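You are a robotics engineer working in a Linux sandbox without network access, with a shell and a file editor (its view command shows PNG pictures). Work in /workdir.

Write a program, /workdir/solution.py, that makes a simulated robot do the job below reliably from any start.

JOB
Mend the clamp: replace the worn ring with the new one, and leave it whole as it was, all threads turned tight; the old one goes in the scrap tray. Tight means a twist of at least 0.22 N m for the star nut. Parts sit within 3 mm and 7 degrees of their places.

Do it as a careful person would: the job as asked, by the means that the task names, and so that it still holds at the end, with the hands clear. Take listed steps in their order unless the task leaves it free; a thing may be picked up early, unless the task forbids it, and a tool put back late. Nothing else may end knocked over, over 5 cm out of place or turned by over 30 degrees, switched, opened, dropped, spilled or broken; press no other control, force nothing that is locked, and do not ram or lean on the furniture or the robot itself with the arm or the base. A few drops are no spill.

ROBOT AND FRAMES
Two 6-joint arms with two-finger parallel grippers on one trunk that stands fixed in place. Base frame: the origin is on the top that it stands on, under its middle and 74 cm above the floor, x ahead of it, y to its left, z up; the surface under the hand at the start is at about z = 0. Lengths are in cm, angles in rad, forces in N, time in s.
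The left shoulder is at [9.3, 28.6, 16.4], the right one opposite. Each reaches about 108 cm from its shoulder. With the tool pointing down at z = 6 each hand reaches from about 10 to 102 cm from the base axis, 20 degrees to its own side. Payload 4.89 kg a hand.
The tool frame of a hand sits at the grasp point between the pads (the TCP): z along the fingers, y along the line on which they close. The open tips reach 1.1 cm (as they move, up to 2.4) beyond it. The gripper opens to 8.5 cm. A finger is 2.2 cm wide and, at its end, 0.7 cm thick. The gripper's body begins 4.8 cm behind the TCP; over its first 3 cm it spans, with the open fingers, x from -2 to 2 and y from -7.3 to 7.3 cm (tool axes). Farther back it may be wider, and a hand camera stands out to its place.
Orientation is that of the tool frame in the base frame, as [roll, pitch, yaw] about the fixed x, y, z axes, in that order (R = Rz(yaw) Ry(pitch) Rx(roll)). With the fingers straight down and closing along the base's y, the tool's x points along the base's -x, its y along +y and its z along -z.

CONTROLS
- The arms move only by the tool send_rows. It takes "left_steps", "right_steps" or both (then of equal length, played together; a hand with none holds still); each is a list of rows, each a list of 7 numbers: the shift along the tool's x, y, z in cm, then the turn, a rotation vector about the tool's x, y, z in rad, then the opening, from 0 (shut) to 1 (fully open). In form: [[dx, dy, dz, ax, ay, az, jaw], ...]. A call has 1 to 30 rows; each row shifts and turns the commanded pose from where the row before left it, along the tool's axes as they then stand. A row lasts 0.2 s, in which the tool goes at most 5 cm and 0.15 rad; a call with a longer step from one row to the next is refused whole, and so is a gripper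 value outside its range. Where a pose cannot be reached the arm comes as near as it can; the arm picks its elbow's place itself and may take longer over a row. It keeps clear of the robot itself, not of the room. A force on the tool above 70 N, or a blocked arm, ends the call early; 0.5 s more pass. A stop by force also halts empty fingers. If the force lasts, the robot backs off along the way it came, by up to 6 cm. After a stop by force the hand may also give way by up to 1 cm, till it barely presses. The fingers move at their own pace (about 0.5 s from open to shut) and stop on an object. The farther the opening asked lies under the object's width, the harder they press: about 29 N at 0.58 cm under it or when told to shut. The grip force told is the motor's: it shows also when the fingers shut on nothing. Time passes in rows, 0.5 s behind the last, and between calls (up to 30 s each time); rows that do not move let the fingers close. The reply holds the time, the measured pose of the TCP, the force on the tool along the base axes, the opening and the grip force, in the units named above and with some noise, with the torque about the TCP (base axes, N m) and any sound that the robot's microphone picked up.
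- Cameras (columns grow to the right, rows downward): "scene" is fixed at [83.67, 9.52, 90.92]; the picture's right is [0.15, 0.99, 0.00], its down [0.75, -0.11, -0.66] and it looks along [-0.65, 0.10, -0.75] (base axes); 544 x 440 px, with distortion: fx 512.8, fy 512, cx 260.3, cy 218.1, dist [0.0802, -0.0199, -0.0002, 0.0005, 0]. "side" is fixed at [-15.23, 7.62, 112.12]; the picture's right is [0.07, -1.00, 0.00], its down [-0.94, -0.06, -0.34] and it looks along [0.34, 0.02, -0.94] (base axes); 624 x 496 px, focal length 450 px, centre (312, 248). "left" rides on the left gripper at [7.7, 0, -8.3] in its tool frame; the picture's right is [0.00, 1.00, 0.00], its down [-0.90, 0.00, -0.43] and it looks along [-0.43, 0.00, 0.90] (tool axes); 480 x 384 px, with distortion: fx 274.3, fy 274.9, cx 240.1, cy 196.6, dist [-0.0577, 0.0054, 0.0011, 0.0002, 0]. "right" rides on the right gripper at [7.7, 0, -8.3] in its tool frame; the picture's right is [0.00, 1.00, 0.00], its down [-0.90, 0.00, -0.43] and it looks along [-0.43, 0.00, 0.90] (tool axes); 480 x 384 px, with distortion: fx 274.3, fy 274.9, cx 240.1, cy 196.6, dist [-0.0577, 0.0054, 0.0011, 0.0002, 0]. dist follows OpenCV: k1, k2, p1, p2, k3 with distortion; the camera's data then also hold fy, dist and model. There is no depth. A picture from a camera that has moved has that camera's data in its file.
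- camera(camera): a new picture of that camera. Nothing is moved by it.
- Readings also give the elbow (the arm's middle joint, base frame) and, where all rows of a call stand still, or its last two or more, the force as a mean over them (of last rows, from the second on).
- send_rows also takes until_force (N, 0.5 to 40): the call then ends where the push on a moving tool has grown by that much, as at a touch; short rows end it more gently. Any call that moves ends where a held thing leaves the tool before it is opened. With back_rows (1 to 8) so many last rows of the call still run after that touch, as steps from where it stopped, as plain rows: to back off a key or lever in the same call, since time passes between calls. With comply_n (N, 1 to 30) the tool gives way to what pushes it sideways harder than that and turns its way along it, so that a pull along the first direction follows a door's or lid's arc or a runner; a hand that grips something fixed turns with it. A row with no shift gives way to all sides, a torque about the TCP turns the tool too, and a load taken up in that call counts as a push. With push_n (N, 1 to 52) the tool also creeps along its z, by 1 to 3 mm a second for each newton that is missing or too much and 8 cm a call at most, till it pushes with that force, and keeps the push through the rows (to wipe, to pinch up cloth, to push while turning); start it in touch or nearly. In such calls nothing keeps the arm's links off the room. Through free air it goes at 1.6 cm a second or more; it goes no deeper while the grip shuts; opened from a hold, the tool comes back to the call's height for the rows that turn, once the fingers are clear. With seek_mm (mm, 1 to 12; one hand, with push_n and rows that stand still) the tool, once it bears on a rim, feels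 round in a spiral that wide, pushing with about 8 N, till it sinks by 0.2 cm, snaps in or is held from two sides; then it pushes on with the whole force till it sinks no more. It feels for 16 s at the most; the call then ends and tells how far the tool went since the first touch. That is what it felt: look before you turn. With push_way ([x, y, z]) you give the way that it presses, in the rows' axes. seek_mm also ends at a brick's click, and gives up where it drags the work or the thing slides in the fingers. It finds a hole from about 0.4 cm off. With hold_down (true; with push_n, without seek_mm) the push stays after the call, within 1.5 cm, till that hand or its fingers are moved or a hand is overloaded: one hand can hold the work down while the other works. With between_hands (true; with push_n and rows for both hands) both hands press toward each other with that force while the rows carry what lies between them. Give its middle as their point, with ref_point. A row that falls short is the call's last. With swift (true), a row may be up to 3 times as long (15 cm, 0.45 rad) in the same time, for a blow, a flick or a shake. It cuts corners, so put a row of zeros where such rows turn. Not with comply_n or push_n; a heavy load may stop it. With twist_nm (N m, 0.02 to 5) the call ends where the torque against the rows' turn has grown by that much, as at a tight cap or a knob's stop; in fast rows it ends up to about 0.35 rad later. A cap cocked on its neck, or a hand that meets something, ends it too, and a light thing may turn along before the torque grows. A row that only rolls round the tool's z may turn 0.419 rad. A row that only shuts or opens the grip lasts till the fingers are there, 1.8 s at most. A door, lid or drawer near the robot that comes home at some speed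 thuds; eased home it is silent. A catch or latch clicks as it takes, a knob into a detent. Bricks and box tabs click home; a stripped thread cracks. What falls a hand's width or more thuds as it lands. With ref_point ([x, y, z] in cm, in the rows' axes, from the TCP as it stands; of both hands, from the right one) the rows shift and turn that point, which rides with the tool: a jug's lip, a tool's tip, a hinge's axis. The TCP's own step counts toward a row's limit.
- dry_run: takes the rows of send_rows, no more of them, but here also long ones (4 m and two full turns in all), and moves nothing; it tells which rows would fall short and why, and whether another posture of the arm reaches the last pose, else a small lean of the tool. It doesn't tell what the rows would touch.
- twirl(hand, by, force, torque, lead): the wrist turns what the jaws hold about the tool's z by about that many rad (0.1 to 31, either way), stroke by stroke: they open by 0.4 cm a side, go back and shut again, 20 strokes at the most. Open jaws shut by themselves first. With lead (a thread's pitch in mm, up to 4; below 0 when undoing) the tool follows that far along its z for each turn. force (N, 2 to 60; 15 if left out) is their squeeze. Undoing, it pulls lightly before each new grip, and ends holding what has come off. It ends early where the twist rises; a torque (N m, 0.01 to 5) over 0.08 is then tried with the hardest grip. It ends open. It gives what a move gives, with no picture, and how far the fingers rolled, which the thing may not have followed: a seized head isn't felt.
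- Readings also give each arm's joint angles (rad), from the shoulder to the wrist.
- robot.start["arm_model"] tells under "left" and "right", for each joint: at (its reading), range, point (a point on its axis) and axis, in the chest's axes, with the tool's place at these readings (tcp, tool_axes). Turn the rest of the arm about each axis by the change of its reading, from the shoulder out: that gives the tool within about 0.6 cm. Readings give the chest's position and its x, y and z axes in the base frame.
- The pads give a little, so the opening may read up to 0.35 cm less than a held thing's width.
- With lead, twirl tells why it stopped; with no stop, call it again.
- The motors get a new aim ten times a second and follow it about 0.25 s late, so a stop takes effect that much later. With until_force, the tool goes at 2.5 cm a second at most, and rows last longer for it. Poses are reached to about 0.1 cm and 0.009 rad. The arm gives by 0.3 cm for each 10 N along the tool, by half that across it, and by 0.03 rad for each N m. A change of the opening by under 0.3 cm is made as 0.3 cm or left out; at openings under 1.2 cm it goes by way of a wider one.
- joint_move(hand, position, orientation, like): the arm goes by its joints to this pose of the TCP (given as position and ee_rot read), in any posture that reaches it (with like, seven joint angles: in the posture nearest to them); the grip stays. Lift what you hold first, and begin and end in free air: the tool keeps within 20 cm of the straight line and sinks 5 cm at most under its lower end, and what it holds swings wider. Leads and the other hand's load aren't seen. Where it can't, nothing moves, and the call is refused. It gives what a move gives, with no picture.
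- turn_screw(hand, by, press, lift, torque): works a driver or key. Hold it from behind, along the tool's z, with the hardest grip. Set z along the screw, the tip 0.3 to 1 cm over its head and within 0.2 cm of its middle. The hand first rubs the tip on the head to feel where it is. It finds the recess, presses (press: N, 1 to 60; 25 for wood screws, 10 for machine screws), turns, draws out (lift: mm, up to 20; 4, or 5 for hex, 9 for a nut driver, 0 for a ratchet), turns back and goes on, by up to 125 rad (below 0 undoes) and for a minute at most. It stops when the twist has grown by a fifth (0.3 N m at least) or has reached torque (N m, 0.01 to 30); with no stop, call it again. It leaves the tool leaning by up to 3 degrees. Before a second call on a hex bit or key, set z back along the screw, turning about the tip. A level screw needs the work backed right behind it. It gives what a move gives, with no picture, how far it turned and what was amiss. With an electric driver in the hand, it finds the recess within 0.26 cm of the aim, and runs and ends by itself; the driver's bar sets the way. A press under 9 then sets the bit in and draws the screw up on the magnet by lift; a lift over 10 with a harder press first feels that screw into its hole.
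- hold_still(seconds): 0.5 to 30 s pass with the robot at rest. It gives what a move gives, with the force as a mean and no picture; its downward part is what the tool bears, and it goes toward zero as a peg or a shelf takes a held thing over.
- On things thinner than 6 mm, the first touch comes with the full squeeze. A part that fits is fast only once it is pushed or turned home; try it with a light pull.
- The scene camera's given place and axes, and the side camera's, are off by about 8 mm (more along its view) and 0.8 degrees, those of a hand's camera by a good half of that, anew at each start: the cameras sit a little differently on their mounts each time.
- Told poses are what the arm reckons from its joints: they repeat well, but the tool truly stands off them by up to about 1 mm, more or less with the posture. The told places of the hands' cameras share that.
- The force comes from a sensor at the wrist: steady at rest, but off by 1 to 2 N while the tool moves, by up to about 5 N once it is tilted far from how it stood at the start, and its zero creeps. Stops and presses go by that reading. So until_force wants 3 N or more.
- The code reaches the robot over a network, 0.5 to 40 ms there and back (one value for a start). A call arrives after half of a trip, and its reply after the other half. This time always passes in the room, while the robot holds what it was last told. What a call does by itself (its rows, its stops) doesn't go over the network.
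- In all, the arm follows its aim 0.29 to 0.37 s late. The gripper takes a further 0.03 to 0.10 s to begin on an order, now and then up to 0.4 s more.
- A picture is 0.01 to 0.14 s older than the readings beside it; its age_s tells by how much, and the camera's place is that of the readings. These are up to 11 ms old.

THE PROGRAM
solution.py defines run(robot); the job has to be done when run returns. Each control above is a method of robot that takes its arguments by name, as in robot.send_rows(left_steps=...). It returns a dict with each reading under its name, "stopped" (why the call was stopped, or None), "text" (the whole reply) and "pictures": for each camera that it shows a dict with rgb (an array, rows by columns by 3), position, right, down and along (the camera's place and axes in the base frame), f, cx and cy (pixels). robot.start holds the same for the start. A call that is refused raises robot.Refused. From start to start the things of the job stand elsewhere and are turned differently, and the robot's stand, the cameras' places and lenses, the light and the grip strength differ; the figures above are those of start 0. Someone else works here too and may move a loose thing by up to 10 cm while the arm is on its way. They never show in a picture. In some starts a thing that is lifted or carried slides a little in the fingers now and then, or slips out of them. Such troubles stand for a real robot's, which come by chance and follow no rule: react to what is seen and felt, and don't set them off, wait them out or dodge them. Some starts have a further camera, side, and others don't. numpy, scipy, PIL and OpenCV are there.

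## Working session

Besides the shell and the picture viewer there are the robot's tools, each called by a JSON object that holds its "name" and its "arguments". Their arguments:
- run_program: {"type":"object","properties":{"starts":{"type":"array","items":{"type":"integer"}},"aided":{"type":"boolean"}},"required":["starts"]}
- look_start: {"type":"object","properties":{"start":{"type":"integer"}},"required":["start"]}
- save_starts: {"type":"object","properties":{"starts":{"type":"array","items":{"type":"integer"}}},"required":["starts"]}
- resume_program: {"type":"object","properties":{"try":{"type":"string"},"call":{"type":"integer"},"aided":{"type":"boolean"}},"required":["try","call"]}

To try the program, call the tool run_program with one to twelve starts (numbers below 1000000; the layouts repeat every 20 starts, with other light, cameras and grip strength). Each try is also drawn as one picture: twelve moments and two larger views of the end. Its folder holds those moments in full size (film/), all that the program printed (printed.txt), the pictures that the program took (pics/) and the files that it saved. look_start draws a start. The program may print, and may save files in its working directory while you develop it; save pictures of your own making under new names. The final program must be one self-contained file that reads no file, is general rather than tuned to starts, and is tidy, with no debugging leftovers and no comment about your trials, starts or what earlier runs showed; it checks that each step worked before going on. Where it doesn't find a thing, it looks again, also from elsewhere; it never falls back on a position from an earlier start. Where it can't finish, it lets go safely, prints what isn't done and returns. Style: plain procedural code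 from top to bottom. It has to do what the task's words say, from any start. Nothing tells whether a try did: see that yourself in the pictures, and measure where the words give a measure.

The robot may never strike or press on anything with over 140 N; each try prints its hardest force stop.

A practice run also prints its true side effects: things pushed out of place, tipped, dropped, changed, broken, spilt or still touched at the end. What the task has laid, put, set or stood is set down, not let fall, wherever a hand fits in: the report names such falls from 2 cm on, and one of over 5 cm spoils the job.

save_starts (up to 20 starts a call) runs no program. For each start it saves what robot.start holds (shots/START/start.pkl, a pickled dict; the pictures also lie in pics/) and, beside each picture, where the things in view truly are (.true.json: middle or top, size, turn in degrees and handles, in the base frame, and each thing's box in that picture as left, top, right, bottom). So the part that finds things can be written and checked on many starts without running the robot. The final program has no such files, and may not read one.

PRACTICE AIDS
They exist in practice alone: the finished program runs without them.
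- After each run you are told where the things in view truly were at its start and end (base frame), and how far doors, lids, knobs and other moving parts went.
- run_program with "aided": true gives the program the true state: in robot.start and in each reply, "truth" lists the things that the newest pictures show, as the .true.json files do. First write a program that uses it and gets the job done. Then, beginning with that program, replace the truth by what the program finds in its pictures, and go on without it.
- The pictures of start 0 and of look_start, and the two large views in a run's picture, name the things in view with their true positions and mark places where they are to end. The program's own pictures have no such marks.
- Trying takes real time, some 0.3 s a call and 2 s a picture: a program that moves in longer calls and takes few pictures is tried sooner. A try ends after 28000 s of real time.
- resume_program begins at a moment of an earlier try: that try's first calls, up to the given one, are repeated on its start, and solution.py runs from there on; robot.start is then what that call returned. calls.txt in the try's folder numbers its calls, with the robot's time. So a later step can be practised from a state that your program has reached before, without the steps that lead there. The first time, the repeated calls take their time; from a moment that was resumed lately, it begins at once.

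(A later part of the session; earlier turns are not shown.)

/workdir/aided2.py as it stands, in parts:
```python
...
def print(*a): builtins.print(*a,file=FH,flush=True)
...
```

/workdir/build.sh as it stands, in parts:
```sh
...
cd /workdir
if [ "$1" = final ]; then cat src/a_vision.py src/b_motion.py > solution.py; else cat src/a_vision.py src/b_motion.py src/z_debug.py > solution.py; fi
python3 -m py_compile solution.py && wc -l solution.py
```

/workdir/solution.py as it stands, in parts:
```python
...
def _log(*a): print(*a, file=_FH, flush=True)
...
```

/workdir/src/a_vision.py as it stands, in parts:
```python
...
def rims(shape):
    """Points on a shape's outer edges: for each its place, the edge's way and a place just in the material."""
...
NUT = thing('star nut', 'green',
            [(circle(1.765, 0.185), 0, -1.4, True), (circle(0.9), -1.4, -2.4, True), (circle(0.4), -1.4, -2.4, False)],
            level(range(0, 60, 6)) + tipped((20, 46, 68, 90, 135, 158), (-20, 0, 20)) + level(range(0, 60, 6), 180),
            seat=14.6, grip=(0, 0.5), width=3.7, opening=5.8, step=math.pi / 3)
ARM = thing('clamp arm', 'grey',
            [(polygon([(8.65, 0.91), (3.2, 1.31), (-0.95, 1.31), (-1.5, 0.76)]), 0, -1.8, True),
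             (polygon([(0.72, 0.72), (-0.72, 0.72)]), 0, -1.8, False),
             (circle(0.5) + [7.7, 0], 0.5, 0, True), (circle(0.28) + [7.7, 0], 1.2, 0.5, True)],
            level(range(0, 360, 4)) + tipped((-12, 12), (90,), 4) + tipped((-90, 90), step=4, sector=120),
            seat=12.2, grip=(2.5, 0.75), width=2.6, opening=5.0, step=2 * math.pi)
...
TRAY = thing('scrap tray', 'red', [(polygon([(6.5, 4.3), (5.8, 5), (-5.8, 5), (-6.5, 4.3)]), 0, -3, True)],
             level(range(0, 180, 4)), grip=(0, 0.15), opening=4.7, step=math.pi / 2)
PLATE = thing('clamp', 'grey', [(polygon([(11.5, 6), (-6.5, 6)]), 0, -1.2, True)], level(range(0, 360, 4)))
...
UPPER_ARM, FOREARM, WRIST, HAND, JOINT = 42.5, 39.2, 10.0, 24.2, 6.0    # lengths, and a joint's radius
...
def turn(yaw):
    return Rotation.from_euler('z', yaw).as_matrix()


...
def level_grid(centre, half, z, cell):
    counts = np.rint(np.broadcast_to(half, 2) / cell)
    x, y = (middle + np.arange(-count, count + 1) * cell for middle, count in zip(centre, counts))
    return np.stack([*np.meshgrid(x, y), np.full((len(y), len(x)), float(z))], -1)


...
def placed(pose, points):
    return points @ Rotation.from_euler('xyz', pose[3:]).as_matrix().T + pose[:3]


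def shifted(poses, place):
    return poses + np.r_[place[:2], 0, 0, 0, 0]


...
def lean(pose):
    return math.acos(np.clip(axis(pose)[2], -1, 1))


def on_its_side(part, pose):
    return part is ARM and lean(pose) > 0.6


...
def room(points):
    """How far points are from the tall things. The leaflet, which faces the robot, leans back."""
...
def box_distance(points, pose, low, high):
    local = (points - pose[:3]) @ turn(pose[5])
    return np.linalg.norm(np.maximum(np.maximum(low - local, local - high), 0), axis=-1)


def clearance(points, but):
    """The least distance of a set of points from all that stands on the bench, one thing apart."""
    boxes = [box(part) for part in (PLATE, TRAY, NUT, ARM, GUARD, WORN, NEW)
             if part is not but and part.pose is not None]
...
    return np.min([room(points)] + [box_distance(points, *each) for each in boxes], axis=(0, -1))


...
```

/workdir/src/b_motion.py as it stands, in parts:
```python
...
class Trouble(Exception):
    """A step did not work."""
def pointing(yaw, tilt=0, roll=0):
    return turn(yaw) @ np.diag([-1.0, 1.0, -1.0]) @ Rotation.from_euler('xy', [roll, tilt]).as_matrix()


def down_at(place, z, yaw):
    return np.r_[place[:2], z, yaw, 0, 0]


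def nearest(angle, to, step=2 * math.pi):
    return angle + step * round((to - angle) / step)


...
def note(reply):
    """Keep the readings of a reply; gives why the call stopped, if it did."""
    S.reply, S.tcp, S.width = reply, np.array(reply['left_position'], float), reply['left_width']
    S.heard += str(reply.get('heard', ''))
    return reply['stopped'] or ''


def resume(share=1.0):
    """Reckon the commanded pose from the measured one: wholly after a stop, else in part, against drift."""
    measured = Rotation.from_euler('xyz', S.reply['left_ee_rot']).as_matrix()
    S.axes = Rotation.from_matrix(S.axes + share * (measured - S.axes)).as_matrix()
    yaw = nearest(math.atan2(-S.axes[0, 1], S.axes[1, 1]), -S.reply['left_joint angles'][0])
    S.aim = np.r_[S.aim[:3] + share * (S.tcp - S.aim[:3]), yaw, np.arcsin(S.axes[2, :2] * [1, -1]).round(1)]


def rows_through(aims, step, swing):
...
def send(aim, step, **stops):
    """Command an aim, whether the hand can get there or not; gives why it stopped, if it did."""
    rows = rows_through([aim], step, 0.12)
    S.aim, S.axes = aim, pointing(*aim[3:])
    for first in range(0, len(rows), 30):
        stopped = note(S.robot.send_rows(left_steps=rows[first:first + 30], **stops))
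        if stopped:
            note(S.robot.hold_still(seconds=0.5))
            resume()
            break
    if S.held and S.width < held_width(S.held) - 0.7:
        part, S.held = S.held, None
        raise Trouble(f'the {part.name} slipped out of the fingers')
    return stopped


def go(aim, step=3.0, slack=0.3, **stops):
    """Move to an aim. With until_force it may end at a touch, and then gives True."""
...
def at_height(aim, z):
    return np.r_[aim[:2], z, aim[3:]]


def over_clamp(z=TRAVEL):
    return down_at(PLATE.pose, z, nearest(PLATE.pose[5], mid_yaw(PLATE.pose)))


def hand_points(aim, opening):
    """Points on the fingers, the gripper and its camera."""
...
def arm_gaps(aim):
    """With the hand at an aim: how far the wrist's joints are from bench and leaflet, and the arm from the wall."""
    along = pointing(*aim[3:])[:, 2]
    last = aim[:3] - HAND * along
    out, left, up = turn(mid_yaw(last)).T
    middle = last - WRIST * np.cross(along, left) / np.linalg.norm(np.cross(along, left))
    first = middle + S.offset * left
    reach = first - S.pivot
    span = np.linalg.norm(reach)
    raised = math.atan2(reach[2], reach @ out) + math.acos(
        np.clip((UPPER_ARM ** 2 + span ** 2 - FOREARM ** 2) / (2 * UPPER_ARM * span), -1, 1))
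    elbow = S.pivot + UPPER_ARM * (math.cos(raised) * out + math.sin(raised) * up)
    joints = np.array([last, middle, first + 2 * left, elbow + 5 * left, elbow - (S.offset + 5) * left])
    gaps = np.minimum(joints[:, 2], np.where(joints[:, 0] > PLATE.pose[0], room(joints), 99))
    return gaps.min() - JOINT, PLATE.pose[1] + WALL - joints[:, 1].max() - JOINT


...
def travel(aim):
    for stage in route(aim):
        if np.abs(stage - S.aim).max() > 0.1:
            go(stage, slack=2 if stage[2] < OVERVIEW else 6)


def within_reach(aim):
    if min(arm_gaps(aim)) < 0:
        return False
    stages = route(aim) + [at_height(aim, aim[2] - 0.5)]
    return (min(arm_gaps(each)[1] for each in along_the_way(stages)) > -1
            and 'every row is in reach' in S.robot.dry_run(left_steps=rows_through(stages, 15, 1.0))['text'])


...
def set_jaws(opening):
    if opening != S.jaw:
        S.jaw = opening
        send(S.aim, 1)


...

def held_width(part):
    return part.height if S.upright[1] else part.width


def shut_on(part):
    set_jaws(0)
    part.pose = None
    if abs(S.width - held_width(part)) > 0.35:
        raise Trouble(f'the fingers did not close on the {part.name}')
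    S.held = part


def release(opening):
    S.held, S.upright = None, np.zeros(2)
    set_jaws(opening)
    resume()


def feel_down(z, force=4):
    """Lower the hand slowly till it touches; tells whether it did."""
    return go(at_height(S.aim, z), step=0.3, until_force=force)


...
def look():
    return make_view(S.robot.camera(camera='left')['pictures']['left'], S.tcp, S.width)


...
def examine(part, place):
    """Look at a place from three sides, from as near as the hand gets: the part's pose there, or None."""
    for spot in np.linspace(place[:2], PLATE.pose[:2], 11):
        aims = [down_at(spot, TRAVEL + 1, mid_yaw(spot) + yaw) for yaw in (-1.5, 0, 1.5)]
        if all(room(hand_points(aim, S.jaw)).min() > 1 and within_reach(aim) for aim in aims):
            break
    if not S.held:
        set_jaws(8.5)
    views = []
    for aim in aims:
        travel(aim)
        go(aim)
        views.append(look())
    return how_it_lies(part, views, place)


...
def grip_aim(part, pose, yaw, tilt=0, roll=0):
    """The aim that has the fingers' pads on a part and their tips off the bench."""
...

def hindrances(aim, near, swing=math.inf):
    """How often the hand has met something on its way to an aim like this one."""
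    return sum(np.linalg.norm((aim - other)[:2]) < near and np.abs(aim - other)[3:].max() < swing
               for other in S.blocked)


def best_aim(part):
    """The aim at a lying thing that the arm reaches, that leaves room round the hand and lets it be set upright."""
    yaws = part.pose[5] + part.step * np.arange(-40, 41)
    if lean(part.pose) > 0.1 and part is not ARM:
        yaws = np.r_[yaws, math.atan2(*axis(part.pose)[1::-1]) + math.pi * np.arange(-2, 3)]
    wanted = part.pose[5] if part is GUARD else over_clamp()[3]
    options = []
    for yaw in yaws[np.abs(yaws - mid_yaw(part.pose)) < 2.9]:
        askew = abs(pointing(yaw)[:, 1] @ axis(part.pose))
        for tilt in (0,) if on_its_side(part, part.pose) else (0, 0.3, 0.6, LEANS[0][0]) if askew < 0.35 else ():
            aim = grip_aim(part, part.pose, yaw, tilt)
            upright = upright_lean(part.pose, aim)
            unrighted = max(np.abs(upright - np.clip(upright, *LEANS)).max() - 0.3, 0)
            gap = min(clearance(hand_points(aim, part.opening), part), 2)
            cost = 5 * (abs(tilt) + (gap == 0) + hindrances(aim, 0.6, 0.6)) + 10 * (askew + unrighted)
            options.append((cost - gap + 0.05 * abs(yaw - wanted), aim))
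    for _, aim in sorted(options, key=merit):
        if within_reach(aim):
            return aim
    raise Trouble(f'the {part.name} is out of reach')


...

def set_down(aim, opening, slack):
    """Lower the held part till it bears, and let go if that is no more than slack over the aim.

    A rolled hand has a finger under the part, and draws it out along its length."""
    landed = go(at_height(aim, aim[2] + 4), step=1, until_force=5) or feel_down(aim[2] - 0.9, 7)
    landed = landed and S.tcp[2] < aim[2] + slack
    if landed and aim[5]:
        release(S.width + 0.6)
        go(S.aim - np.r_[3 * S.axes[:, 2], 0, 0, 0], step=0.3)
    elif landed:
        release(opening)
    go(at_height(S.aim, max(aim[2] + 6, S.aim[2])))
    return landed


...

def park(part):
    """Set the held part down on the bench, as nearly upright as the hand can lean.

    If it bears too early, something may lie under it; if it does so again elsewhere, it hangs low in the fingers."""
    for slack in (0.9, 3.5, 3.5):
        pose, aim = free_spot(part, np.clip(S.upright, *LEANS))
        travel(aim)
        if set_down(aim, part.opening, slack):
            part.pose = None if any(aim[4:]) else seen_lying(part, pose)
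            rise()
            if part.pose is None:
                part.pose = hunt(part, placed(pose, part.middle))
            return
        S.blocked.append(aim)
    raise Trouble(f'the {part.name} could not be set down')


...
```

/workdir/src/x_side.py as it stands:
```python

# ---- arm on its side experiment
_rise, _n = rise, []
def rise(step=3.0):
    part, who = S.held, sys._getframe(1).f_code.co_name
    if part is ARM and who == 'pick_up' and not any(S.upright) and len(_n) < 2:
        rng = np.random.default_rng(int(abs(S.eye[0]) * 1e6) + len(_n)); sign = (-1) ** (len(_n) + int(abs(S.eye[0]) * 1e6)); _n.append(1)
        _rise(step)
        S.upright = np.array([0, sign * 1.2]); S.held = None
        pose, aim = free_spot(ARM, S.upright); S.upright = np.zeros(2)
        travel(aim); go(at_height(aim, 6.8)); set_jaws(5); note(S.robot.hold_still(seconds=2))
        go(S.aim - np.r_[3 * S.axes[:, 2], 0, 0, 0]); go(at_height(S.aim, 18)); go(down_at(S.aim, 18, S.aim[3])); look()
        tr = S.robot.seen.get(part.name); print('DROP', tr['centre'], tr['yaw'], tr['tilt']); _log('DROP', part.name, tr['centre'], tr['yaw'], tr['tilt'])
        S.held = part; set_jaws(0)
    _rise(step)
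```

```bash
cd /workdir && python3 - <<'EOF'
a=open('src/a_vision.py').read(); b=open('src/b_motion.py').read()
def rep(s, old, new, n=1):
    assert s.count(old)==n, (s.count(old), old)
    return s.replace(old,new)
b=rep(b,"""    return turn(yaw) @ np.diag([-1.0, 1.0, -1.0]) @ Rotation.from_euler('xy', [roll, tilt]).as_matrix()
""","""    return Rotation.from_euler('xyz', [math.pi + roll, -tilt, math.pi + yaw]).as_matrix()
""")
b=rep(b,"""    yaw = nearest(math.atan2(-S.axes[0, 1], S.axes[1, 1]), -S.reply['left_joint angles'][0])
    S.aim = np.r_[S.aim[:3] + share * (S.tcp - S.aim[:3]), yaw, np.arcsin(S.axes[2, :2] * [1, -1]).round(1)]
""","""    roll, pitch, yaw = Rotation.from_matrix(S.axes).as_euler('xyz') - [math.pi, 0, math.pi]
    S.aim = np.r_[S.aim[:3] + share * (S.tcp - S.aim[:3]), nearest(yaw, -S.reply['left_joint angles'][0]),
                  round(-pitch, 1), round(nearest(roll, 0), 1)]
""")
b=rep(b,"""    rows = rows_through([aim], step, 0.12)
    S.aim, S.axes = aim, pointing(*aim[3:])
""","""    askew = np.abs(S.axes - pointing(*S.aim[3:])).max() > 0.02
    rows = rows_through([S.aim, aim] if askew else [aim], step, 0.12)
    S.aim, S.axes, grasp = aim, pointing(*aim[3:]), S.width
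""")
b=rep(b,"if S.held and S.width < held_width(S.held) - 0.7:","if S.held and S.width < max(grasp - 0.7, 1):")
b=rep(b,'''def held_width(part):
    return part.height if S.upright[1] else part.width
''','''def girth(part):
    return part.height if on_its_side(part, part.pose) else part.width
''')
b=rep(b,"""    set_jaws(0)
    part.pose = None
    if abs(S.width - held_width(part)) > 0.35:
        raise Trouble(f'the fingers did not close on the {part.name}')
    S.held = part
""","""    set_jaws(0)
    if abs(S.width - girth(part)) > 0.35:
        raise Trouble(f'the fingers did not close on the {part.name}')
    S.held, part.pose = part, None
""")
b=rep(b,'''    """With the hand at an aim: how far the wrist's joints are from bench and leaflet, and the arm from the wall."""''',
'''    """With the hand at an aim: how far the arm's joints are from bench, leaflet and clamp, and from the wall."""''')
b=rep(b,"""    gaps = np.minimum(joints[:, 2], np.where(joints[:, 0] > PLATE.pose[0], room(joints), 99))
    return gaps.min() - JOINT,""","""    gaps = [joints[:, 2], np.where(joints[:, 0] > PLATE.pose[0], room(joints), 99),
            box_distance(joints, PLATE.pose, (-3.5, -3.5, -99), (8.8, 3.5, NUT.seat - PLATE.height))]
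    return np.min(gaps) - JOINT,""")
b=rep(b,"""            gap = min(clearance(hand_points(aim, part.opening), part), 2)
""","""            gap = min(clearance(hand_points(aim, opening_at(part, aim)), part), 2)
""")
b=rep(b,'''def hindrances(aim''','''def opening_at(part, aim):
    """How far to open the jaws round a lying part: less where it lies close to something."""
    if part is TRAY or clearance(hand_points(aim, part.opening), part) > 0.3:
        return part.opening
    return girth(part) + 1


def hindrances(aim''')
b=rep(b,"""        if not S.held:
            set_jaws(part.opening)
        for over, allowed in stages:
""","""        if not S.held:
            set_jaws(opening_at(part, aim))
        for over, allowed in stages:
""")
i=b.index("def set_down("); j=b.index("def park(")
b=b[:i]+'''def drawn_back(aim):
    return aim - np.r_[3 * pointing(*aim[3:])[:, 2], 0, 0, 0]


def set_down(aim, opening, slack):
    """Lower the held part till it bears, and let go if that is no more than slack over the aim.

    A rolled hand has a finger under the part, and draws it out along its length."""
    landed = go(at_height(aim, aim[2] + 4), step=1, until_force=5) or feel_down(aim[2] - 0.9, 7)
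    landed = landed and S.tcp[2] < aim[2] + slack
    if landed and aim[5]:
        release(S.width + 0.6)
        go(drawn_back(S.aim), step=0.3, slack=1)
    elif landed:
        release(opening)
    go(at_height(S.aim, max(aim[2] + 6, S.aim[2])), slack=2)
    return landed


def free_spot(part, leaning):
    """The pose near the clamp, and the aim, to set the held part down with room all round."""
    rest = min((poses[0] for poses in part.rests), key=lambda pose: abs(lean(pose) - np.abs(S.upright - leaning).max()))
    spots = level_grid(PLATE.pose[:2], 30, 0, 1.5).reshape(-1, 1, 3)
    options = []
    for swing in (0, 0.8, -0.8, 1.57) + ((2.4, 3.14) if any(leaning) else ()):
        yaw = over_clamp()[3] + swing
        pose = np.r_[0, 0, rest[2:5], yaw]
        aim = grip_aim(part, pose, yaw, *leaning)
        aims = np.array([aim, drawn_back(aim), grip_aim(part, pose, yaw)] if any(leaning) else [aim])
        hand = clearance(spots + np.vstack([hand_points(each, part.opening) for each in aims]), part)
        foot = clearance(spots + placed(pose, part.rims[::8, 0]) * [1, 1, 0], part)
        gap = np.minimum.reduce([hand - 2, foot - 4, spots[:, 0, 0] - 4, np.linalg.norm(spots[:, 0], axis=1) - 15,
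                                 np.linalg.norm((spots[:, 0] - S.pivot)[:, :2], axis=1) - 29])
        cost = (np.linalg.norm(spots[:, 0, :2] - PLATE.pose[:2], axis=1) - 10 * np.minimum(gap, 0)
                - 2 * np.minimum(foot, 7) - 1.5 * np.minimum(room(spots[:, 0]), 14))
        options += [(cost[i] + 3 * abs(swing), shifted(pose, spots[i, 0]), shifted(aims, spots[i, 0]))
                    for i in np.flatnonzero(np.minimum(hand, foot) > 1)]
    for _, pose, aims in sorted(options, key=merit):
        clear = not hindrances(aims[0], 7) and all(min(arm_gaps(aim)) > 1.5 for aim in aims)
        if clear and all(within_reach(aim) for aim in aims):
            return pose, aims[0]
    raise Trouble(f'there is no free place for the {part.name}')


'''+b[j:]
open('src/a_vision.py','w').write(a); open('src/b_motion.py','w').write(b)
open('src/x_side.py','w').write('''
# ---- arm on its side experiment
_rise, _n = rise, []
def rise(step=3.0):
    part, who = S.held, sys._getframe(1).f_code.co_name
    if part is ARM and who == 'pick_up' and not any(S.upright) and len(_n) < 2:
        sign = (-1) ** (len(_n) + int(abs(S.eye[0]) * 1e6)); _n.append(1)
        _rise(step)
        S.upright = np.array([0, sign * 1.0]); S.held = None
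        pose, aim = free_spot(ARM, S.upright); S.upright = np.zeros(2)
        travel(aim); go(at_height(aim, 6.3)); set_jaws(5); note(S.robot.hold_still(seconds=2))
        go(drawn_back(S.aim), slack=2); go(at_height(S.aim, 18), slack=2); go(down_at(S.aim, 18, S.aim[3]), slack=2); look()
        tr = S.robot.seen.get(part.name); print('DROP', tr['centre'], tr['yaw'], tr['tilt']); _log('DROP', part.name, tr['centre'], tr['yaw'], tr['tilt'])
        S.held = part; set_jaws(0)
    _rise(step)
''')
EOF
./build.sh && cat src/x_side.py >> solution.py; awk 'length>120{print FILENAME": "FNR": "length}' src/a_vision.py src/b_motion.py; python3 - <<'EOF'
exec(open('/workdir/src/a_vision.py').read()); exec(open('/workdir/src/b_motion.py').read())
for y,t,r in [(0.3,0.5,0),(-2,0,0.9),(1,-0.5,0.2)]:
    old=turn(y) @ np.diag([-1.0, 1.0, -1.0]) @ Rotation.from_euler('xy', [r, t]).as_matrix()
    S.reply={'left_ee_rot':Rotation.from_matrix(old).as_euler('xyz'),'left_joint angles':[0]}; S.axes=np.eye(3); S.aim=np.zeros(6); S.tcp=np.zeros(3); resume()
    print(np.abs(old-pointing(y,t,r)).max(), S.aim)
EOF
```

```text
1222 solution.py
3.3306690738754696e-16 [0.  0.  0.  0.3 0.5 0. ]
2.220446049250313e-16 [ 0.   0.   0.  -2.  -0.   0.9]
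3.3306690738754696e-16 [ 0.   0.   0.   1.  -0.5  0.2]
```

```bash
cd /workdir && ls && cat build.sh && wc -l src/*.py && cat src/x_side.py && cat src/x_drop.py
```

```text
__pycache__
aided.py
aided2.py
ba.py
build.sh
dump.py
edge.py
ev.py
exp.py
exp_nut.py
g.png
he.pkl
he_all.py
kin.py
lg.sh
lib0.py
lq.sh
ls_truth.py
mont.py
odd.pkl
odd.py
oddm.py
pics
ring.pkl
runs
shots
slides.py
sol_028_ok.py
solution.py
src
src_v1
src_v2
start0
t10.py
t11.py
t12.py
t13.py
t14.py
t15.py
t16.py
t17.py
t18.py
t19.py
t20.py
t21.py
t22.py
t23.py
t3.py
t4.py
t5.py
t6.py
t7.py
t8.py
t9.py
tv.py
tv2.py
v
vd.py
#!/bin/sh
cd /workdir
if [ "$1" = final ]; then cat src/a_vision.py src/b_motion.py > solution.py; else cat src/a_vision.py src/b_motion.py src/z_debug.py > solution.py; fi
python3 -m py_compile solution.py && wc -l solution.py
  463 src/a_vision.py
  700 src/b_motion.py
   20 src/x_drop.py
   15 src/x_side.py
   59 src/z_debug.py
 1257 total

# ---- arm on its side experiment
_rise, _n = rise, []
def rise(step=3.0):
    part, who = S.held, sys._getframe(1).f_code.co_name
    if part is ARM and who == 'pick_up' and not any(S.upright) and len(_n) < 2:
        sign = (-1) ** (len(_n) + int(abs(S.eye[0]) * 1e6)); _n.append(1)
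        _rise(step)
        S.upright = np.array([0, sign * 1.0]); S.held = None
        pose, aim = free_spot(ARM, S.upright); S.upright = np.zeros(2)
        travel(aim); go(at_height(aim, 6.3)); set_jaws(5); note(S.robot.hold_still(seconds=2))
        go(drawn_back(S.aim), slack=2); go(at_height(S.aim, 18), slack=2); go(down_at(S.aim, 18, S.aim[3]), slack=2); look()
        tr = S.robot.seen.get(part.name); print('DROP', tr['centre'], tr['yaw'], tr['tilt']); _log('DROP', part.name, tr['centre'], tr['yaw'], tr['tilt'])
        S.held = part; set_jaws(0)
    _rise(step)

# ---- drop experiment
_rise, _drops, _rng = rise, {}, []
def _drop(part, h, t):
    go(np.r_[S.aim[:2], h, S.aim[3], t, 0], step=2); S.held = None; set_jaws(part.opening)
    note(S.robot.hold_still(seconds=3)); go(np.r_[S.aim[:2], max(h, 14), S.aim[3], 0, 0]); look()
    tr = S.robot.seen.get(part.name, dict(centre=None, yaw=None, tilt=0))
    print('DROP', part.name, 'from', np.round(S.tcp, 1), 'h %.0f t %.0f' % (h, math.degrees(t)), '->', tr['centre'], tr['yaw'], tr['tilt'])
    _log('DROP', part.name, tr['centre'], tr['yaw'], tr['tilt'])
    _drops[part.name] = _drops.get(part.name, 0) + (9 if tr['tilt'] > 12 else 1)
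    S.held = part; set_jaws(0)
def rise(step=3.0):
    if not _rng: _rng.append(np.random.default_rng(int(abs(S.eye[0]) * 1e6)))
    rng, part, who = _rng[0], S.held, sys._getframe(1).f_code.co_name
    if part and who == 'pick_up' and not S.aim[4] and not any(S.upright) and _drops.get(part.name, 0) < 3 and part is not WORN:
        _drop(part, S.aim[2] + rng.uniform(7, 13), rng.uniform(-0.4, 0.4) * (1 + _drops.get(part.name, 0) * 0.3))
    if part is WORN and who == 'lift_off' and part.name not in _drops:
        _rise(step); go(S.aim + np.r_[rng.uniform(-3, 3), -rng.choice([0, 0.5, 3, 8, 14]), 0, 0, 0, 0])
        _drop(part, 18, 0)
    _rise(step)
```

```bash
cd /workdir && cat src/a_vision.py
```

```text
import math
from operator import itemgetter
from types import SimpleNamespace

import cv2
import numpy as np
from scipy.optimize import least_squares
from scipy.spatial.transform import Rotation


# ---------------------------------------------------------------- the things (cm)
# A thing's frame lies in its top face, on the axis of its hole, with z up. A pose is the frame's
# [x, y, z, roll, pitch, yaw]. A shape is a list of prisms: (outline, top, bottom, solid or cut out).

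def circle(radius, lobes=0.0):
    angle = np.linspace(0, 2 * math.pi, round(32 * radius), endpoint=False)
    return (radius + lobes * np.cos(6 * angle))[:, None] * np.c_[np.cos(angle), np.sin(angle)]


def polygon(half):
    """Close-set points round an outline, given by its corners on the side of +y."""
    corners = np.array(half + [(x, -y) for x, y in reversed(half)], float)
    points = []
    for a, b in zip(corners, np.roll(corners, -1, 0)):
        count = max(2, round(np.linalg.norm(b - a) / 0.2))
        points += [a + (b - a) * (i + 0.5) / count for i in range(count)]
    return np.array(points)


def within(shape, points):
    """Which points lie in a shape's material."""
    solid = np.zeros(points.shape[:-1], bool)
    for outline, top, bottom, filled in shape:
        rim, spot = ((each[..., :2] - outline.mean(0)) @ [1, 1j] for each in (outline, points))
        inside = np.abs(spot) < np.interp(np.angle(spot), np.angle(rim), np.abs(rim), period=2 * math.pi)
        solid[inside & (points[..., 2] < top) & (points[..., 2] > bottom)] = filled
    return solid


def rims(shape):
    """Points on a shape's outer edges: for each its place, the edge's way and a place just in the material."""
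    found = []
    for outline, top, bottom, _ in shape:
        along = np.c_[np.roll(outline, -1, 0) - np.roll(outline, 1, 0), np.zeros(len(outline))]
        along /= np.linalg.norm(along, axis=1)[:, None]
        for z in (top, bottom):
            points = np.c_[outline, np.full(len(outline), z)]
            across = np.cross(along, [0, 0, 1])
            near = np.array([points + i * across + [0, 0, j] for i in (-0.08, 0.08) for j in (-0.08, 0.08)])
            solid = within(shape, near)
            found.append(np.stack([points, along, (near * solid[..., None]).sum(0)], 1)[solid.sum(0) == 1])
    return np.concatenate(found)


def thing(name, colour, shape, lies, **more):
    """lies: the ways it may lie on the bench, upright first, each as a list of turns about z, x and z in degrees.

    It may also lie upright on something low."""
    edges = rims(shape)
    middle = (edges[:, 0].min(0) + edges[:, 0].max(0)) / 2
    rests = []
    for turns in lies:
        turned = Rotation.from_euler('zxz', turns, degrees=True)
        lowest = (turned.as_matrix() @ edges[:, 0].T)[:, 2].min(1)
        rests.append(np.c_[-turned.apply(middle)[:, :2], -lowest, turned.as_euler('xyz')])
    rests.append(rests[0] + [0, 0, 1.5, 0, 0, 0])
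    return SimpleNamespace(name=name, colour=colour, shape=shape, rims=edges, middle=middle, rests=rests,
                           outline=shape[0][0], height=rests[0][0, 2], pose=None, **more)


def level(yaws, flip=0):
    return [[(0, flip, yaw) for yaw in yaws]]


def tipped(leans, spins=(0,), step=15, sector=360):
    return [[(spin, lean, yaw) for spin in spins for yaw in range(first, first + sector, step)]
            for lean in leans for first in range(0, 360, sector)]


# seat: the height of its top on the clamp. grip: where the TCP holds it, ahead of and over its frame.
# width, opening: of the jaws on it and round it. step: the turn between two like grips.
RING = [(circle(1.79), -0.05, -1.35, True), (circle(1.05), -0.05, -1.35, False)]
NUT = thing('star nut', 'green',
            [(circle(1.765, 0.185), 0, -1.4, True), (circle(0.9), -1.4, -2.4, True), (circle(0.4), -1.4, -2.4, False)],
            level(range(0, 60, 6)) + tipped((20, 46, 68, 90, 135, 158), (-20, 0, 20)) + level(range(0, 60, 6), 180),
            seat=14.6, grip=(0, 0.5), width=3.7, opening=5.8, step=math.pi / 3)
ARM = thing('clamp arm', 'grey',
            [(polygon([(8.65, 0.91), (3.2, 1.31), (-0.95, 1.31), (-1.5, 0.76)]), 0, -1.8, True),
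             (polygon([(0.72, 0.72), (-0.72, 0.72)]), 0, -1.8, False),
             (circle(0.5) + [7.7, 0], 0.5, 0, True), (circle(0.28) + [7.7, 0], 1.2, 0.5, True)],
            level(range(0, 360, 4)) + tipped((-12, 12), (90,), 4) + tipped((-90, 90), step=4, sector=120),
            seat=12.2, grip=(2.5, 0.75), width=2.6, opening=5.0, step=2 * math.pi)
GUARD = thing('chip guard', 'grey',
              [(circle(2.6), 0, -1.9, True), (circle(1.13), 0, -0.4, False), (circle(2.3), -0.4, -1.9, False)],
              level([0]) + tipped((20, 42, 65, 90, 115, 138, 160)) + level([0], 180),
              seat=8.9, grip=(0, 0.5), width=5.2, opening=7.3, step=math.pi / 8)
WORN = thing('worn ring', 'brown', RING, level([0]) + tipped((22, 45, 68, 90)),
             seat=8.4, grip=(0, 1.35), width=3.6, opening=6.0, step=math.pi / 8)
NEW = thing('new ring', 'blue', RING, level([0]) + tipped((22, 45, 68, 90)),
            seat=8.4, grip=(0, 1.35), width=3.6, opening=6.0, step=math.pi / 8)
TRAY = thing('scrap tray', 'red', [(polygon([(6.5, 4.3), (5.8, 5), (-5.8, 5), (-6.5, 4.3)]), 0, -3, True)],
             level(range(0, 180, 4)), grip=(0, 0.15), opening=4.7, step=math.pi / 2)
PLATE = thing('clamp', 'grey', [(polygon([(11.5, 6), (-6.5, 6)]), 0, -1.2, True)], level(range(0, 360, 4)))
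SCREWS = np.array([(x, y, 1.48) for x in (-5.32, 10.3) for y in (-4.8, 4.8)]
                  + [(x, y, 3.37) for x in (-2.83, 2.83) for y in (-2.42, 2.42)])
# What stands on the plate - flange, column, rod and the arm's rest - as (x, half width, height over the plate).
UPRIGHTS = [(0, 3.5, 2.2), (0, 2.7, 7.7), (0, 1.1, 11.8), (7.7, 1.1, 9.3)]

STUD_TOP, LEAFLET_TOP = 13.0, 27.0
WALL = 63.0                             # how far to the left of the clamp the arm may come
TRUNK = 5.0                             # the radius of the robot's own foot
UPPER_ARM, FOREARM, WRIST, HAND, JOINT = 42.5, 39.2, 10.0, 24.2, 6.0    # lengths, and a joint's radius
PAD = 1.7                               # how far beyond the TCP the shut fingers hold a part
LEANS = ((-0.5, -0.9), (1.1, 0.9))      # the least and the most tilt and roll of the hand on the bench

BENCH_MIDDLE, BENCH_HALF, MAP_CELL = (22, 2), (30, 44), 0.25
TRAVEL, OVERVIEW = 18.0, 36.0           # heights of the TCP: over the clamp, over everything

S = SimpleNamespace(eye=np.zeros(6), tint=None, room=None, held=None, upright=np.zeros(2), heard='', blocked=[])
merit = itemgetter(0)                   # what matches and options are ranked by


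# ---------------------------------------------------------------- seeing

def turn(yaw):
    return Rotation.from_euler('z', yaw).as_matrix()


def camera_pose(picture):
    axes = np.array([picture['right'], picture['down'], picture['along']], float).T
    return np.array(picture['position'], float), Rotation.from_matrix(axes).as_matrix()


def make_view(picture, tcp, width):
    """A picture with its place; its colours are logarithms, balanced so that the bench is grey."""
    axes = camera_pose(picture)[1]
    tool = axes @ S.mount_axes.T
    image = np.log(cv2.GaussianBlur(picture['rgb'].astype(np.float32), (0, 0), 0.7) + 12)
    view = SimpleNamespace(picture=picture, image=image, origin=tcp + tool @ S.mount_place,
                           axes=axes, tool=tool, tcp=tcp, width=width)
    if S.tint is None:
        bench, seen = from_above(view, level_grid(BENCH_MIDDLE, (16, 36), 0, 0.5))
        S.tint = np.median(bench[seen] - bench[seen].mean(-1, keepdims=True), axis=0)
    view.image = image - S.tint
    return view


def project(view, points, eye=None):
    """Pixels of points of the base frame; eye is the error of the camera's mount."""
    eye = S.eye if eye is None else eye
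    local = ((points - view.origin) @ view.axes - eye[:3]) @ Rotation.from_rotvec(eye[3:]).as_matrix()
    depth = np.maximum(local[..., 2], 0.1)
    x, y = np.clip(local[..., 0] / depth, -2, 2), np.clip(local[..., 1] / depth, -2, 2)
    lens = view.picture
    k1, k2, p1, p2, k3 = lens.get('dist', np.zeros(5))
    r = x * x + y * y
    gain = 1 + r * (k1 + r * (k2 + r * k3))
    return np.stack([lens['cx'] + lens['f'] * (x * gain + 2 * p1 * x * y + p2 * (r + 2 * x * x)),
                     lens['cy'] + lens.get('fy', lens['f']) * (y * gain + p1 * (r + 2 * y * y) + 2 * p2 * x * y)], -1)


def in_sight(view, points, pixels):
    """Which points lie in the picture and not behind the fingers."""
    rows, columns = view.image.shape[:2]
    seen = ((pixels > 3) & (pixels < [columns - 4, rows - 4])).all(-1)
    lens = S.mount_place + S.mount_axes @ S.eye[:3]
    ray = (points - view.tcp) @ view.tool - lens
    for side in (-1.2, 0, 1.2):
        share = (side - lens[0]) / np.minimum(ray[..., 0], -1e-3)
        seen &= ~((share < 1) & (lens[2] + share * ray[..., 2] < 2.5)
                  & (np.abs(lens[1] + share * ray[..., 1]) > view.width / 2 - 0.1))
    return seen


def sample(view, pixels):
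    pixels = pixels.astype(np.float32)
    return cv2.remap(view.image, pixels[..., 0], pixels[..., 1], cv2.INTER_LINEAR, borderMode=cv2.BORDER_REPLICATE)


def level_grid(centre, half, z, cell):
    counts = np.rint(np.broadcast_to(half, 2) / cell)
    x, y = (middle + np.arange(-count, count + 1) * cell for middle, count in zip(centre, counts))
    return np.stack([*np.meshgrid(x, y), np.full((len(y), len(x)), float(z))], -1)


def from_above(view, grid):
    pixels = project(view, grid)
    return sample(view, pixels), in_sight(view, grid, pixels)


def coloured(image, colour):
    r, g, b = np.moveaxis(image, -1, 0)
    masks = {'green': (g - r > 0.15) & (g - b > -0.05),
             'blue': (b - r > 0.4) & (b - g > 0.2),
             'red': (r - g > 0.42) & (g - b < 0.15),
             'brown': (r - g > 0.06) & (r - g < 0.42) & (r - b > 0.07) & (g - b < 0.3)}
    return masks[colour] if colour in masks else ~np.any(list(masks.values()), 0)


def edge_field(image):
    """The edges' direction as a doubled angle; its length nears 1 for a clear edge."""
    gx, gy = (cv2.Sobel(image, cv2.CV_32F, *order) / 8 for order in ((1, 0), (0, 1)))
    xx, yy, xy = (gx * gx).mean(-1), (gy * gy).mean(-1), (gx * gy).mean(-1)
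    return np.stack([xx - yy, 2 * xy]) / (xx + yy + 0.03 ** 2)


def placed(pose, points):
    return points @ Rotation.from_euler('xyz', pose[3:]).as_matrix().T + pose[:3]


def shifted(poses, place):
    return poses + np.r_[place[:2], 0, 0, 0, 0]


def turned(pose, yaws):
    return pose + np.outer(yaws, [0, 0, 0, 0, 0, 1])


def axis(pose):
    return Rotation.from_euler('xyz', pose[3:]).as_matrix()[:, 2]


def lean(pose):
    return math.acos(np.clip(axis(pose)[2], -1, 1))


def on_its_side(part, pose):
    return part is ARM and lean(pose) > 0.6


def rims_in_view(part, pose, view):
    """The points of a part's edges that its own body does not hide."""
    points, _, inner = np.moveaxis(part.rims, 1, 0)
    rays = (view.origin - pose[:3]) @ Rotation.from_euler('xyz', pose[3:]).as_matrix() - points
    rays /= np.linalg.norm(rays, axis=1)[:, None]
    steps = np.array([0.15, 0.3, 0.6, 1, 1.5, 2.2, 3, 4])[:, None, None]
    return part.rims[~within(part.shape, 1.1 * points - 0.1 * inner + steps * rays).any(0)]


def search(part, views, poses, half, cell=0.15):
    """The best match of a part in any of these poses, each shifted about over a level square: (score, pose).

    Edges alone tell a grey part, so a wide search for one makes less of those that known things have."""
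    bodies = np.array([placed(pose, part.rims[:, 0]) for pose in poses])
    centre, z = bodies.mean((0, 1))[:2], np.percentile(bodies[..., 2], 75)
    pad = math.ceil((np.abs(bodies[..., :2] - centre).max() + 1.5) / cell)
    grid = level_grid(centre, half + pad * cell, z, cell)
    layers, count = [], 0
    for view in views:
        image, seen = from_above(view, grid)
        if seen[pad:-pad, pad:-pad].any():
            fields = np.dstack([*edge_field(image), coloured(image, part.colour)]) * seen[..., None]
            if part.colour == 'grey' and half > 5:
                fields[covered(view, grid, part), :2] *= 0.4
            layers.append((view, fields.astype(np.float32)))
            count = count + seen[pad:-pad, pad:-pad]
    count = np.maximum(count, min(len(views), 2))
    best = (0.0, poses[0])
    for pose in poses if layers else []:
        edges = tint = 0
        for view, fields in layers:
            points, along, inner = np.moveaxis(rims_in_view(part, pose, view), 1, 0)
            rays = placed(pose, np.array([points, points + 0.1 * along, 3 * inner - 2 * points])) - view.origin
            spot, ahead, inside = (view.origin + rays * (z - view.origin[2]) / rays[..., 2:])[..., :2] - centre
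            angle = 2 * np.angle((ahead - spot) @ [1j, -1])
            kernels = np.zeros((2 * pad + 1, 2 * pad + 1, 3), np.float32)
            for layer, (at, value) in enumerate(((spot, np.cos(angle)), (spot, np.sin(angle)), (inside, 1))):
                column, row = np.clip(np.rint(at / cell).astype(int) + pad, 0, 2 * pad).T
                np.add.at(kernels[..., layer], (row, column), value / len(at))
            edges = edges + cv2.matchTemplate(fields[..., :2], kernels[..., :2], cv2.TM_CCORR) / count
            tint = tint + cv2.matchTemplate(fields[..., 2], kernels[..., 2], cv2.TM_CCORR) / count
        score = edges * np.minimum(tint / 0.6, 1)
        row, column = np.unravel_index(score.argmax(), score.shape)
        if score[row, column] > best[0]:
            best = (float(score[row, column]), pose + np.r_[grid[row + pad, column + pad, :2] - centre, 0, 0, 0, 0])
    return best


def search_bench(part, views, poses):
    """The best match in each square of the bench, the best of them first."""
    squares = level_grid(BENCH_MIDDLE, (20, 40), 0, 20).reshape(-1, 3)
    matches = [search(part, views, shifted(poses, square), 10.5, 0.25) for square in squares]
    return sorted(matches, key=merit, reverse=True)


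def refine(part, views, pose, slack, reach=(5, 3, 2)):
    """Fit a part's edges to the pictures. slack is how far each figure of the pose may be off.

    Gives the share of the edges that were found and the pose."""
    first, slack = pose, np.maximum(slack, 1e-4)
    for far in reach:
        matches, total = [], 0
        offsets = np.arange(-far - 0.5, far + 0.6, 0.5)
        for view in views:
            points, along, _ = np.moveaxis(rims_in_view(part, pose, view), 1, 0)
            pixels = project(view, placed(pose, points))
            way = project(view, placed(pose, points + 0.05 * along)) - pixels
            way = way[:, ::-1] * [1, -1] / (np.linalg.norm(way, axis=1)[:, None] + 1e-9)
            profile = np.exp(sample(view, pixels[:, None] + offsets[:, None] * way[:, None]))
            slope = np.linalg.norm(profile[:, 2:] - profile[:, :-2], axis=-1) / profile.mean((1, 2))[:, None]
            peak = (np.sqrt(slope) * np.exp(-0.5 * (offsets[1:-1] / far / 1.5) ** 2))[:, 1:-1].argmax(1) + 1
            before, at, after = (slope[np.arange(len(peak)), peak + i] for i in (-1, 0, 1))
            bend = np.maximum(2 * at - before - after, 1e-6)
            shift = offsets[peak + 1] + np.clip(0.25 * (after - before) / bend, -0.5, 0.5)
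            seen = in_sight(view, placed(pose, points), pixels)
            good = seen & (at > 0.035) & (at >= 0.98 * np.maximum(before, after))
            matches.append((view, points[good], (pixels + shift[:, None] * way)[good], way[good]))
            total += max(seen.sum(), 0.6 * len(seen))

        def misses(guess):
            return np.concatenate([((project(view, placed(guess, points)) - pixels) * way).sum(1)
                                   for view, points, pixels, way in matches])

        def cost(change):
            miss = misses(first + change * slack)
            return np.r_[np.sign(miss) * np.sqrt(np.log1p((2 * miss / far ** 0.5) ** 2)), 2 * change]

        pose = first + least_squares(cost, (pose - first) / slack, diff_step=1e-3, xtol=1e-3, max_nfev=15).x * slack
    return (np.abs(misses(pose)) < 1).sum() / total, pose


def set_screw_contrast(views, pose):
    """On its side the clamp arm looks alike four ways round, but for its set screw: how clearly that shows."""
    screw = placed(pose, np.array([7.7, 0, 0.9]))
    patch = level_grid(screw[:2], 0.35, screw[2], 0.07)
    return min(np.ptp(sample(view, project(view, patch)).mean(-1)) for view in views)


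def how_it_lies(part, views, place):
    """The pose near a place, upright or not, that explains the most edges in the pictures; None if none does."""
    best = (0, None)
    for poses in part.rests:
        score, pose = search(part, views, shifted(poses, place), 2.5)
        if score > 0.25:
            share, pose = refine(part, views, pose, [0.5, 0.5, 0.3, 0.15, 0.15, 0.15])
            evidence = (share - 0.35) * sum(len(rims_in_view(part, pose, view)) for view in views)
            if on_its_side(part, pose):
                evidence *= min(0.4 + set_screw_contrast(views, pose), 1)
            if share > 0.56 and evidence > best[0]:
                best = (evidence, pose * [1, 1, 1, 0, 0, 1] if lean(pose) < 0.13 else pose)
    return best[1]


def find_screws(view, points, eye, reach):
    """The dark sockets of the screws near where they are expected: (index, pixel) of each."""
    cell, pad = 0.04, 16
    radius = np.linalg.norm(level_grid((0, 0), pad * cell, 0, cell), axis=-1)
    head = (np.exp(-((radius - 0.42) / 0.13) ** 2) - 0.7 * np.exp(-(radius / 0.2) ** 2)).astype(np.float32)
    found = []
    for index, point in enumerate(points):
        pixels = project(view, level_grid(point[:2], reach + pad * cell, point[2], cell), eye)
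        score = cv2.matchTemplate(np.exp(sample(view, pixels)).mean(-1), head, cv2.TM_CCOEFF_NORMED)
        row, column = np.unravel_index(score.argmax(), score.shape)
        if score[row, column] > 0.55:
            found.append((index, pixels[row + pad, column + pad]))
    return found


def calibrate(views, pose):
    """The camera mount's error and the clamp's pose, from its screws seen from several sides."""
    def screws(x):
        return placed(np.r_[x[6:8], 0, 0, 0, x[8]], SCREWS)

    def misses(x):
        return np.array([project(view, screws(x)[index], x[:6]) - pixel for view, index, pixel in sightings])

    guesses = []
    for eye in S.eye + np.outer((-1.5, 0, 1.5), [0, 0, 1, 0, 0, 0]):
        S.eye = eye
        matches = [search(PLATE, [view], turned(pose, np.radians(range(-8, 9, 2))), 3.5, 0.2) for view in views]
        guesses.append((sum(map(merit, matches)), eye, matches))
    _, S.eye, matches = max(guesses, key=merit)
    x = np.r_[S.eye, pose[:2], pose[5]]
    sightings = []
    for view, (score, seen) in zip(views, matches):
        if score > 0.35:
            pixels = project(view, placed(seen * [1, 1, 0, 1, 1, 1], SCREWS[:4]))
            sightings += [(view, index, pixel) for index, pixel in enumerate(pixels)]
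    for reach, scale in ((0.7, 3.0), (0.4, 1.0), (0, 0.5)):
        if len(sightings) < 10:
            return None
        x = least_squares(lambda x: np.r_[misses(x).ravel(), x[:3] / 1.5, x[3:6] / 0.02], x,
                          loss='cauchy', f_scale=scale).x
        if reach:
            sightings = [(view, *found) for view in views for found in find_screws(view, screws(x), x[:6], reach)]
    if (np.linalg.norm(misses(x), axis=1) < 1).sum() < 12:
        return None
    return x[:6], np.r_[x[6:8], PLATE.height, 0, 0, x[8]]


def find_clamp(views):
    """The clamp's plate, searched under each green patch at the star nut's height. Two pictures have to show it."""
    grid = level_grid(BENCH_MIDDLE, BENCH_HALF, NUT.seat, 0.3)
    green, count = 0, 0
    for view in views:
        image, seen = from_above(view, grid)
        green, count = green + (coloured(image, 'green') & seen), count + seen
    green = cv2.blur((green / np.maximum(count, 1.5)).astype(np.float32), (11, 11))
    for _ in range(4):
        row, column = np.unravel_index(green.argmax(), green.shape)
        poses = turned(np.r_[grid[row, column, :2], PLATE.height, 0, 0, 0], PLATE.rests[0][:, 5])
        *_, second, first = sorted((search(PLATE, [view], poses, 1.8, 0.4) for view in views), key=merit)
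        if green[row, column] > 0.25 and first[0] + second[0] > 1.1:
            return first[1]
        cv2.circle(green, (int(column), int(row)), 10, 0, -1)
    return None


def map_bench(views):
    """How far each place on the bench is from what no picture shows as bare and is no known thing."""
    grid = level_grid(BENCH_MIDDLE, BENCH_HALF, 0, MAP_CELL)
    free = np.zeros(grid.shape[:2], bool)
    for view in views:
        image, seen = from_above(view, grid)
        light = image.mean(-1)
        plain = seen & (cv2.morphologyEx(light, cv2.MORPH_GRADIENT, np.ones((3, 3))) < 0.13)
        plain &= (np.ptp(image, axis=-1) < 0.075) | ((image + S.tint).max(-1) > math.log(262))
        plain &= light > np.median(light[seen]) - 0.6
        count, patch, sizes, _ = cv2.connectedComponentsWithStats(
            cv2.morphologyEx(plain.astype(np.uint8), cv2.MORPH_OPEN, np.ones((9, 9))))
        free |= (patch > 0) & (sizes[patch, cv2.CC_STAT_AREA] * MAP_CELL ** 2 > 150)
    for known in (PLATE, TRAY, NEW):
        free |= box_distance(grid, *box(known)) < 2
    free &= np.linalg.norm(grid, axis=-1) > TRUNK
    blocked = cv2.morphologyEx((~free).astype(np.uint8), cv2.MORPH_OPEN, np.ones((7, 7)))
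    return cv2.distanceTransform(1 - blocked, cv2.DIST_L2, 5) * MAP_CELL


def room(points):
    """How far points are from the tall things. The leaflet, which faces the robot, leans back."""
    gaps = [points[..., 2] - LEAFLET_TOP]
    for slope in (0, 0.4):
        places = points[..., :2] - points[..., 2:] * [slope, 0]
        cells = np.rint((places - BENCH_MIDDLE + BENCH_HALF) / MAP_CELL).astype(int)
        cells = np.clip(cells, 0, np.array(S.room.shape[::-1]) - 1)
        gaps.append(S.room[cells[..., 1], cells[..., 0]])
    return np.max(gaps, axis=0)


def box(part):
    """An upright box round a thing: its pose and its lowest and highest corner."""
    body = placed(part.pose * [0, 0, 0, 1, 1, 0], part.rims[:, 0])
    return part.pose, np.r_[body.min(0)[:2], -99], body.max(0)


def box_distance(points, pose, low, high):
    local = (points - pose[:3]) @ turn(pose[5])
    return np.linalg.norm(np.maximum(np.maximum(low - local, local - high), 0), axis=-1)


def clearance(points, but):
    """The least distance of a set of points from all that stands on the bench, one thing apart."""
    boxes = [box(part) for part in (PLATE, TRAY, NUT, ARM, GUARD, WORN, NEW)
             if part is not but and part.pose is not None]
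    boxes += [(PLATE.pose, (x - half, -half, -99), (x + half, half, top)) for x, half, top in UPRIGHTS]
    return np.min([room(points)] + [box_distance(points, *each) for each in boxes], axis=(0, -1))


def covered(view, points, but):
    """Which points of a picture show something known to stand on the bench, one thing apart."""
    rays = (view.origin - points)[..., None, :]
    heights = np.array([0, 1, 2, 3, 5, 7, 9, 12, 15, 19, 23])[:, None] - points[..., None, 2:]
    return clearance(points[..., None, :] + rays * np.minimum(heights / rays[..., 2:], 0.7), but) < 0.6
```

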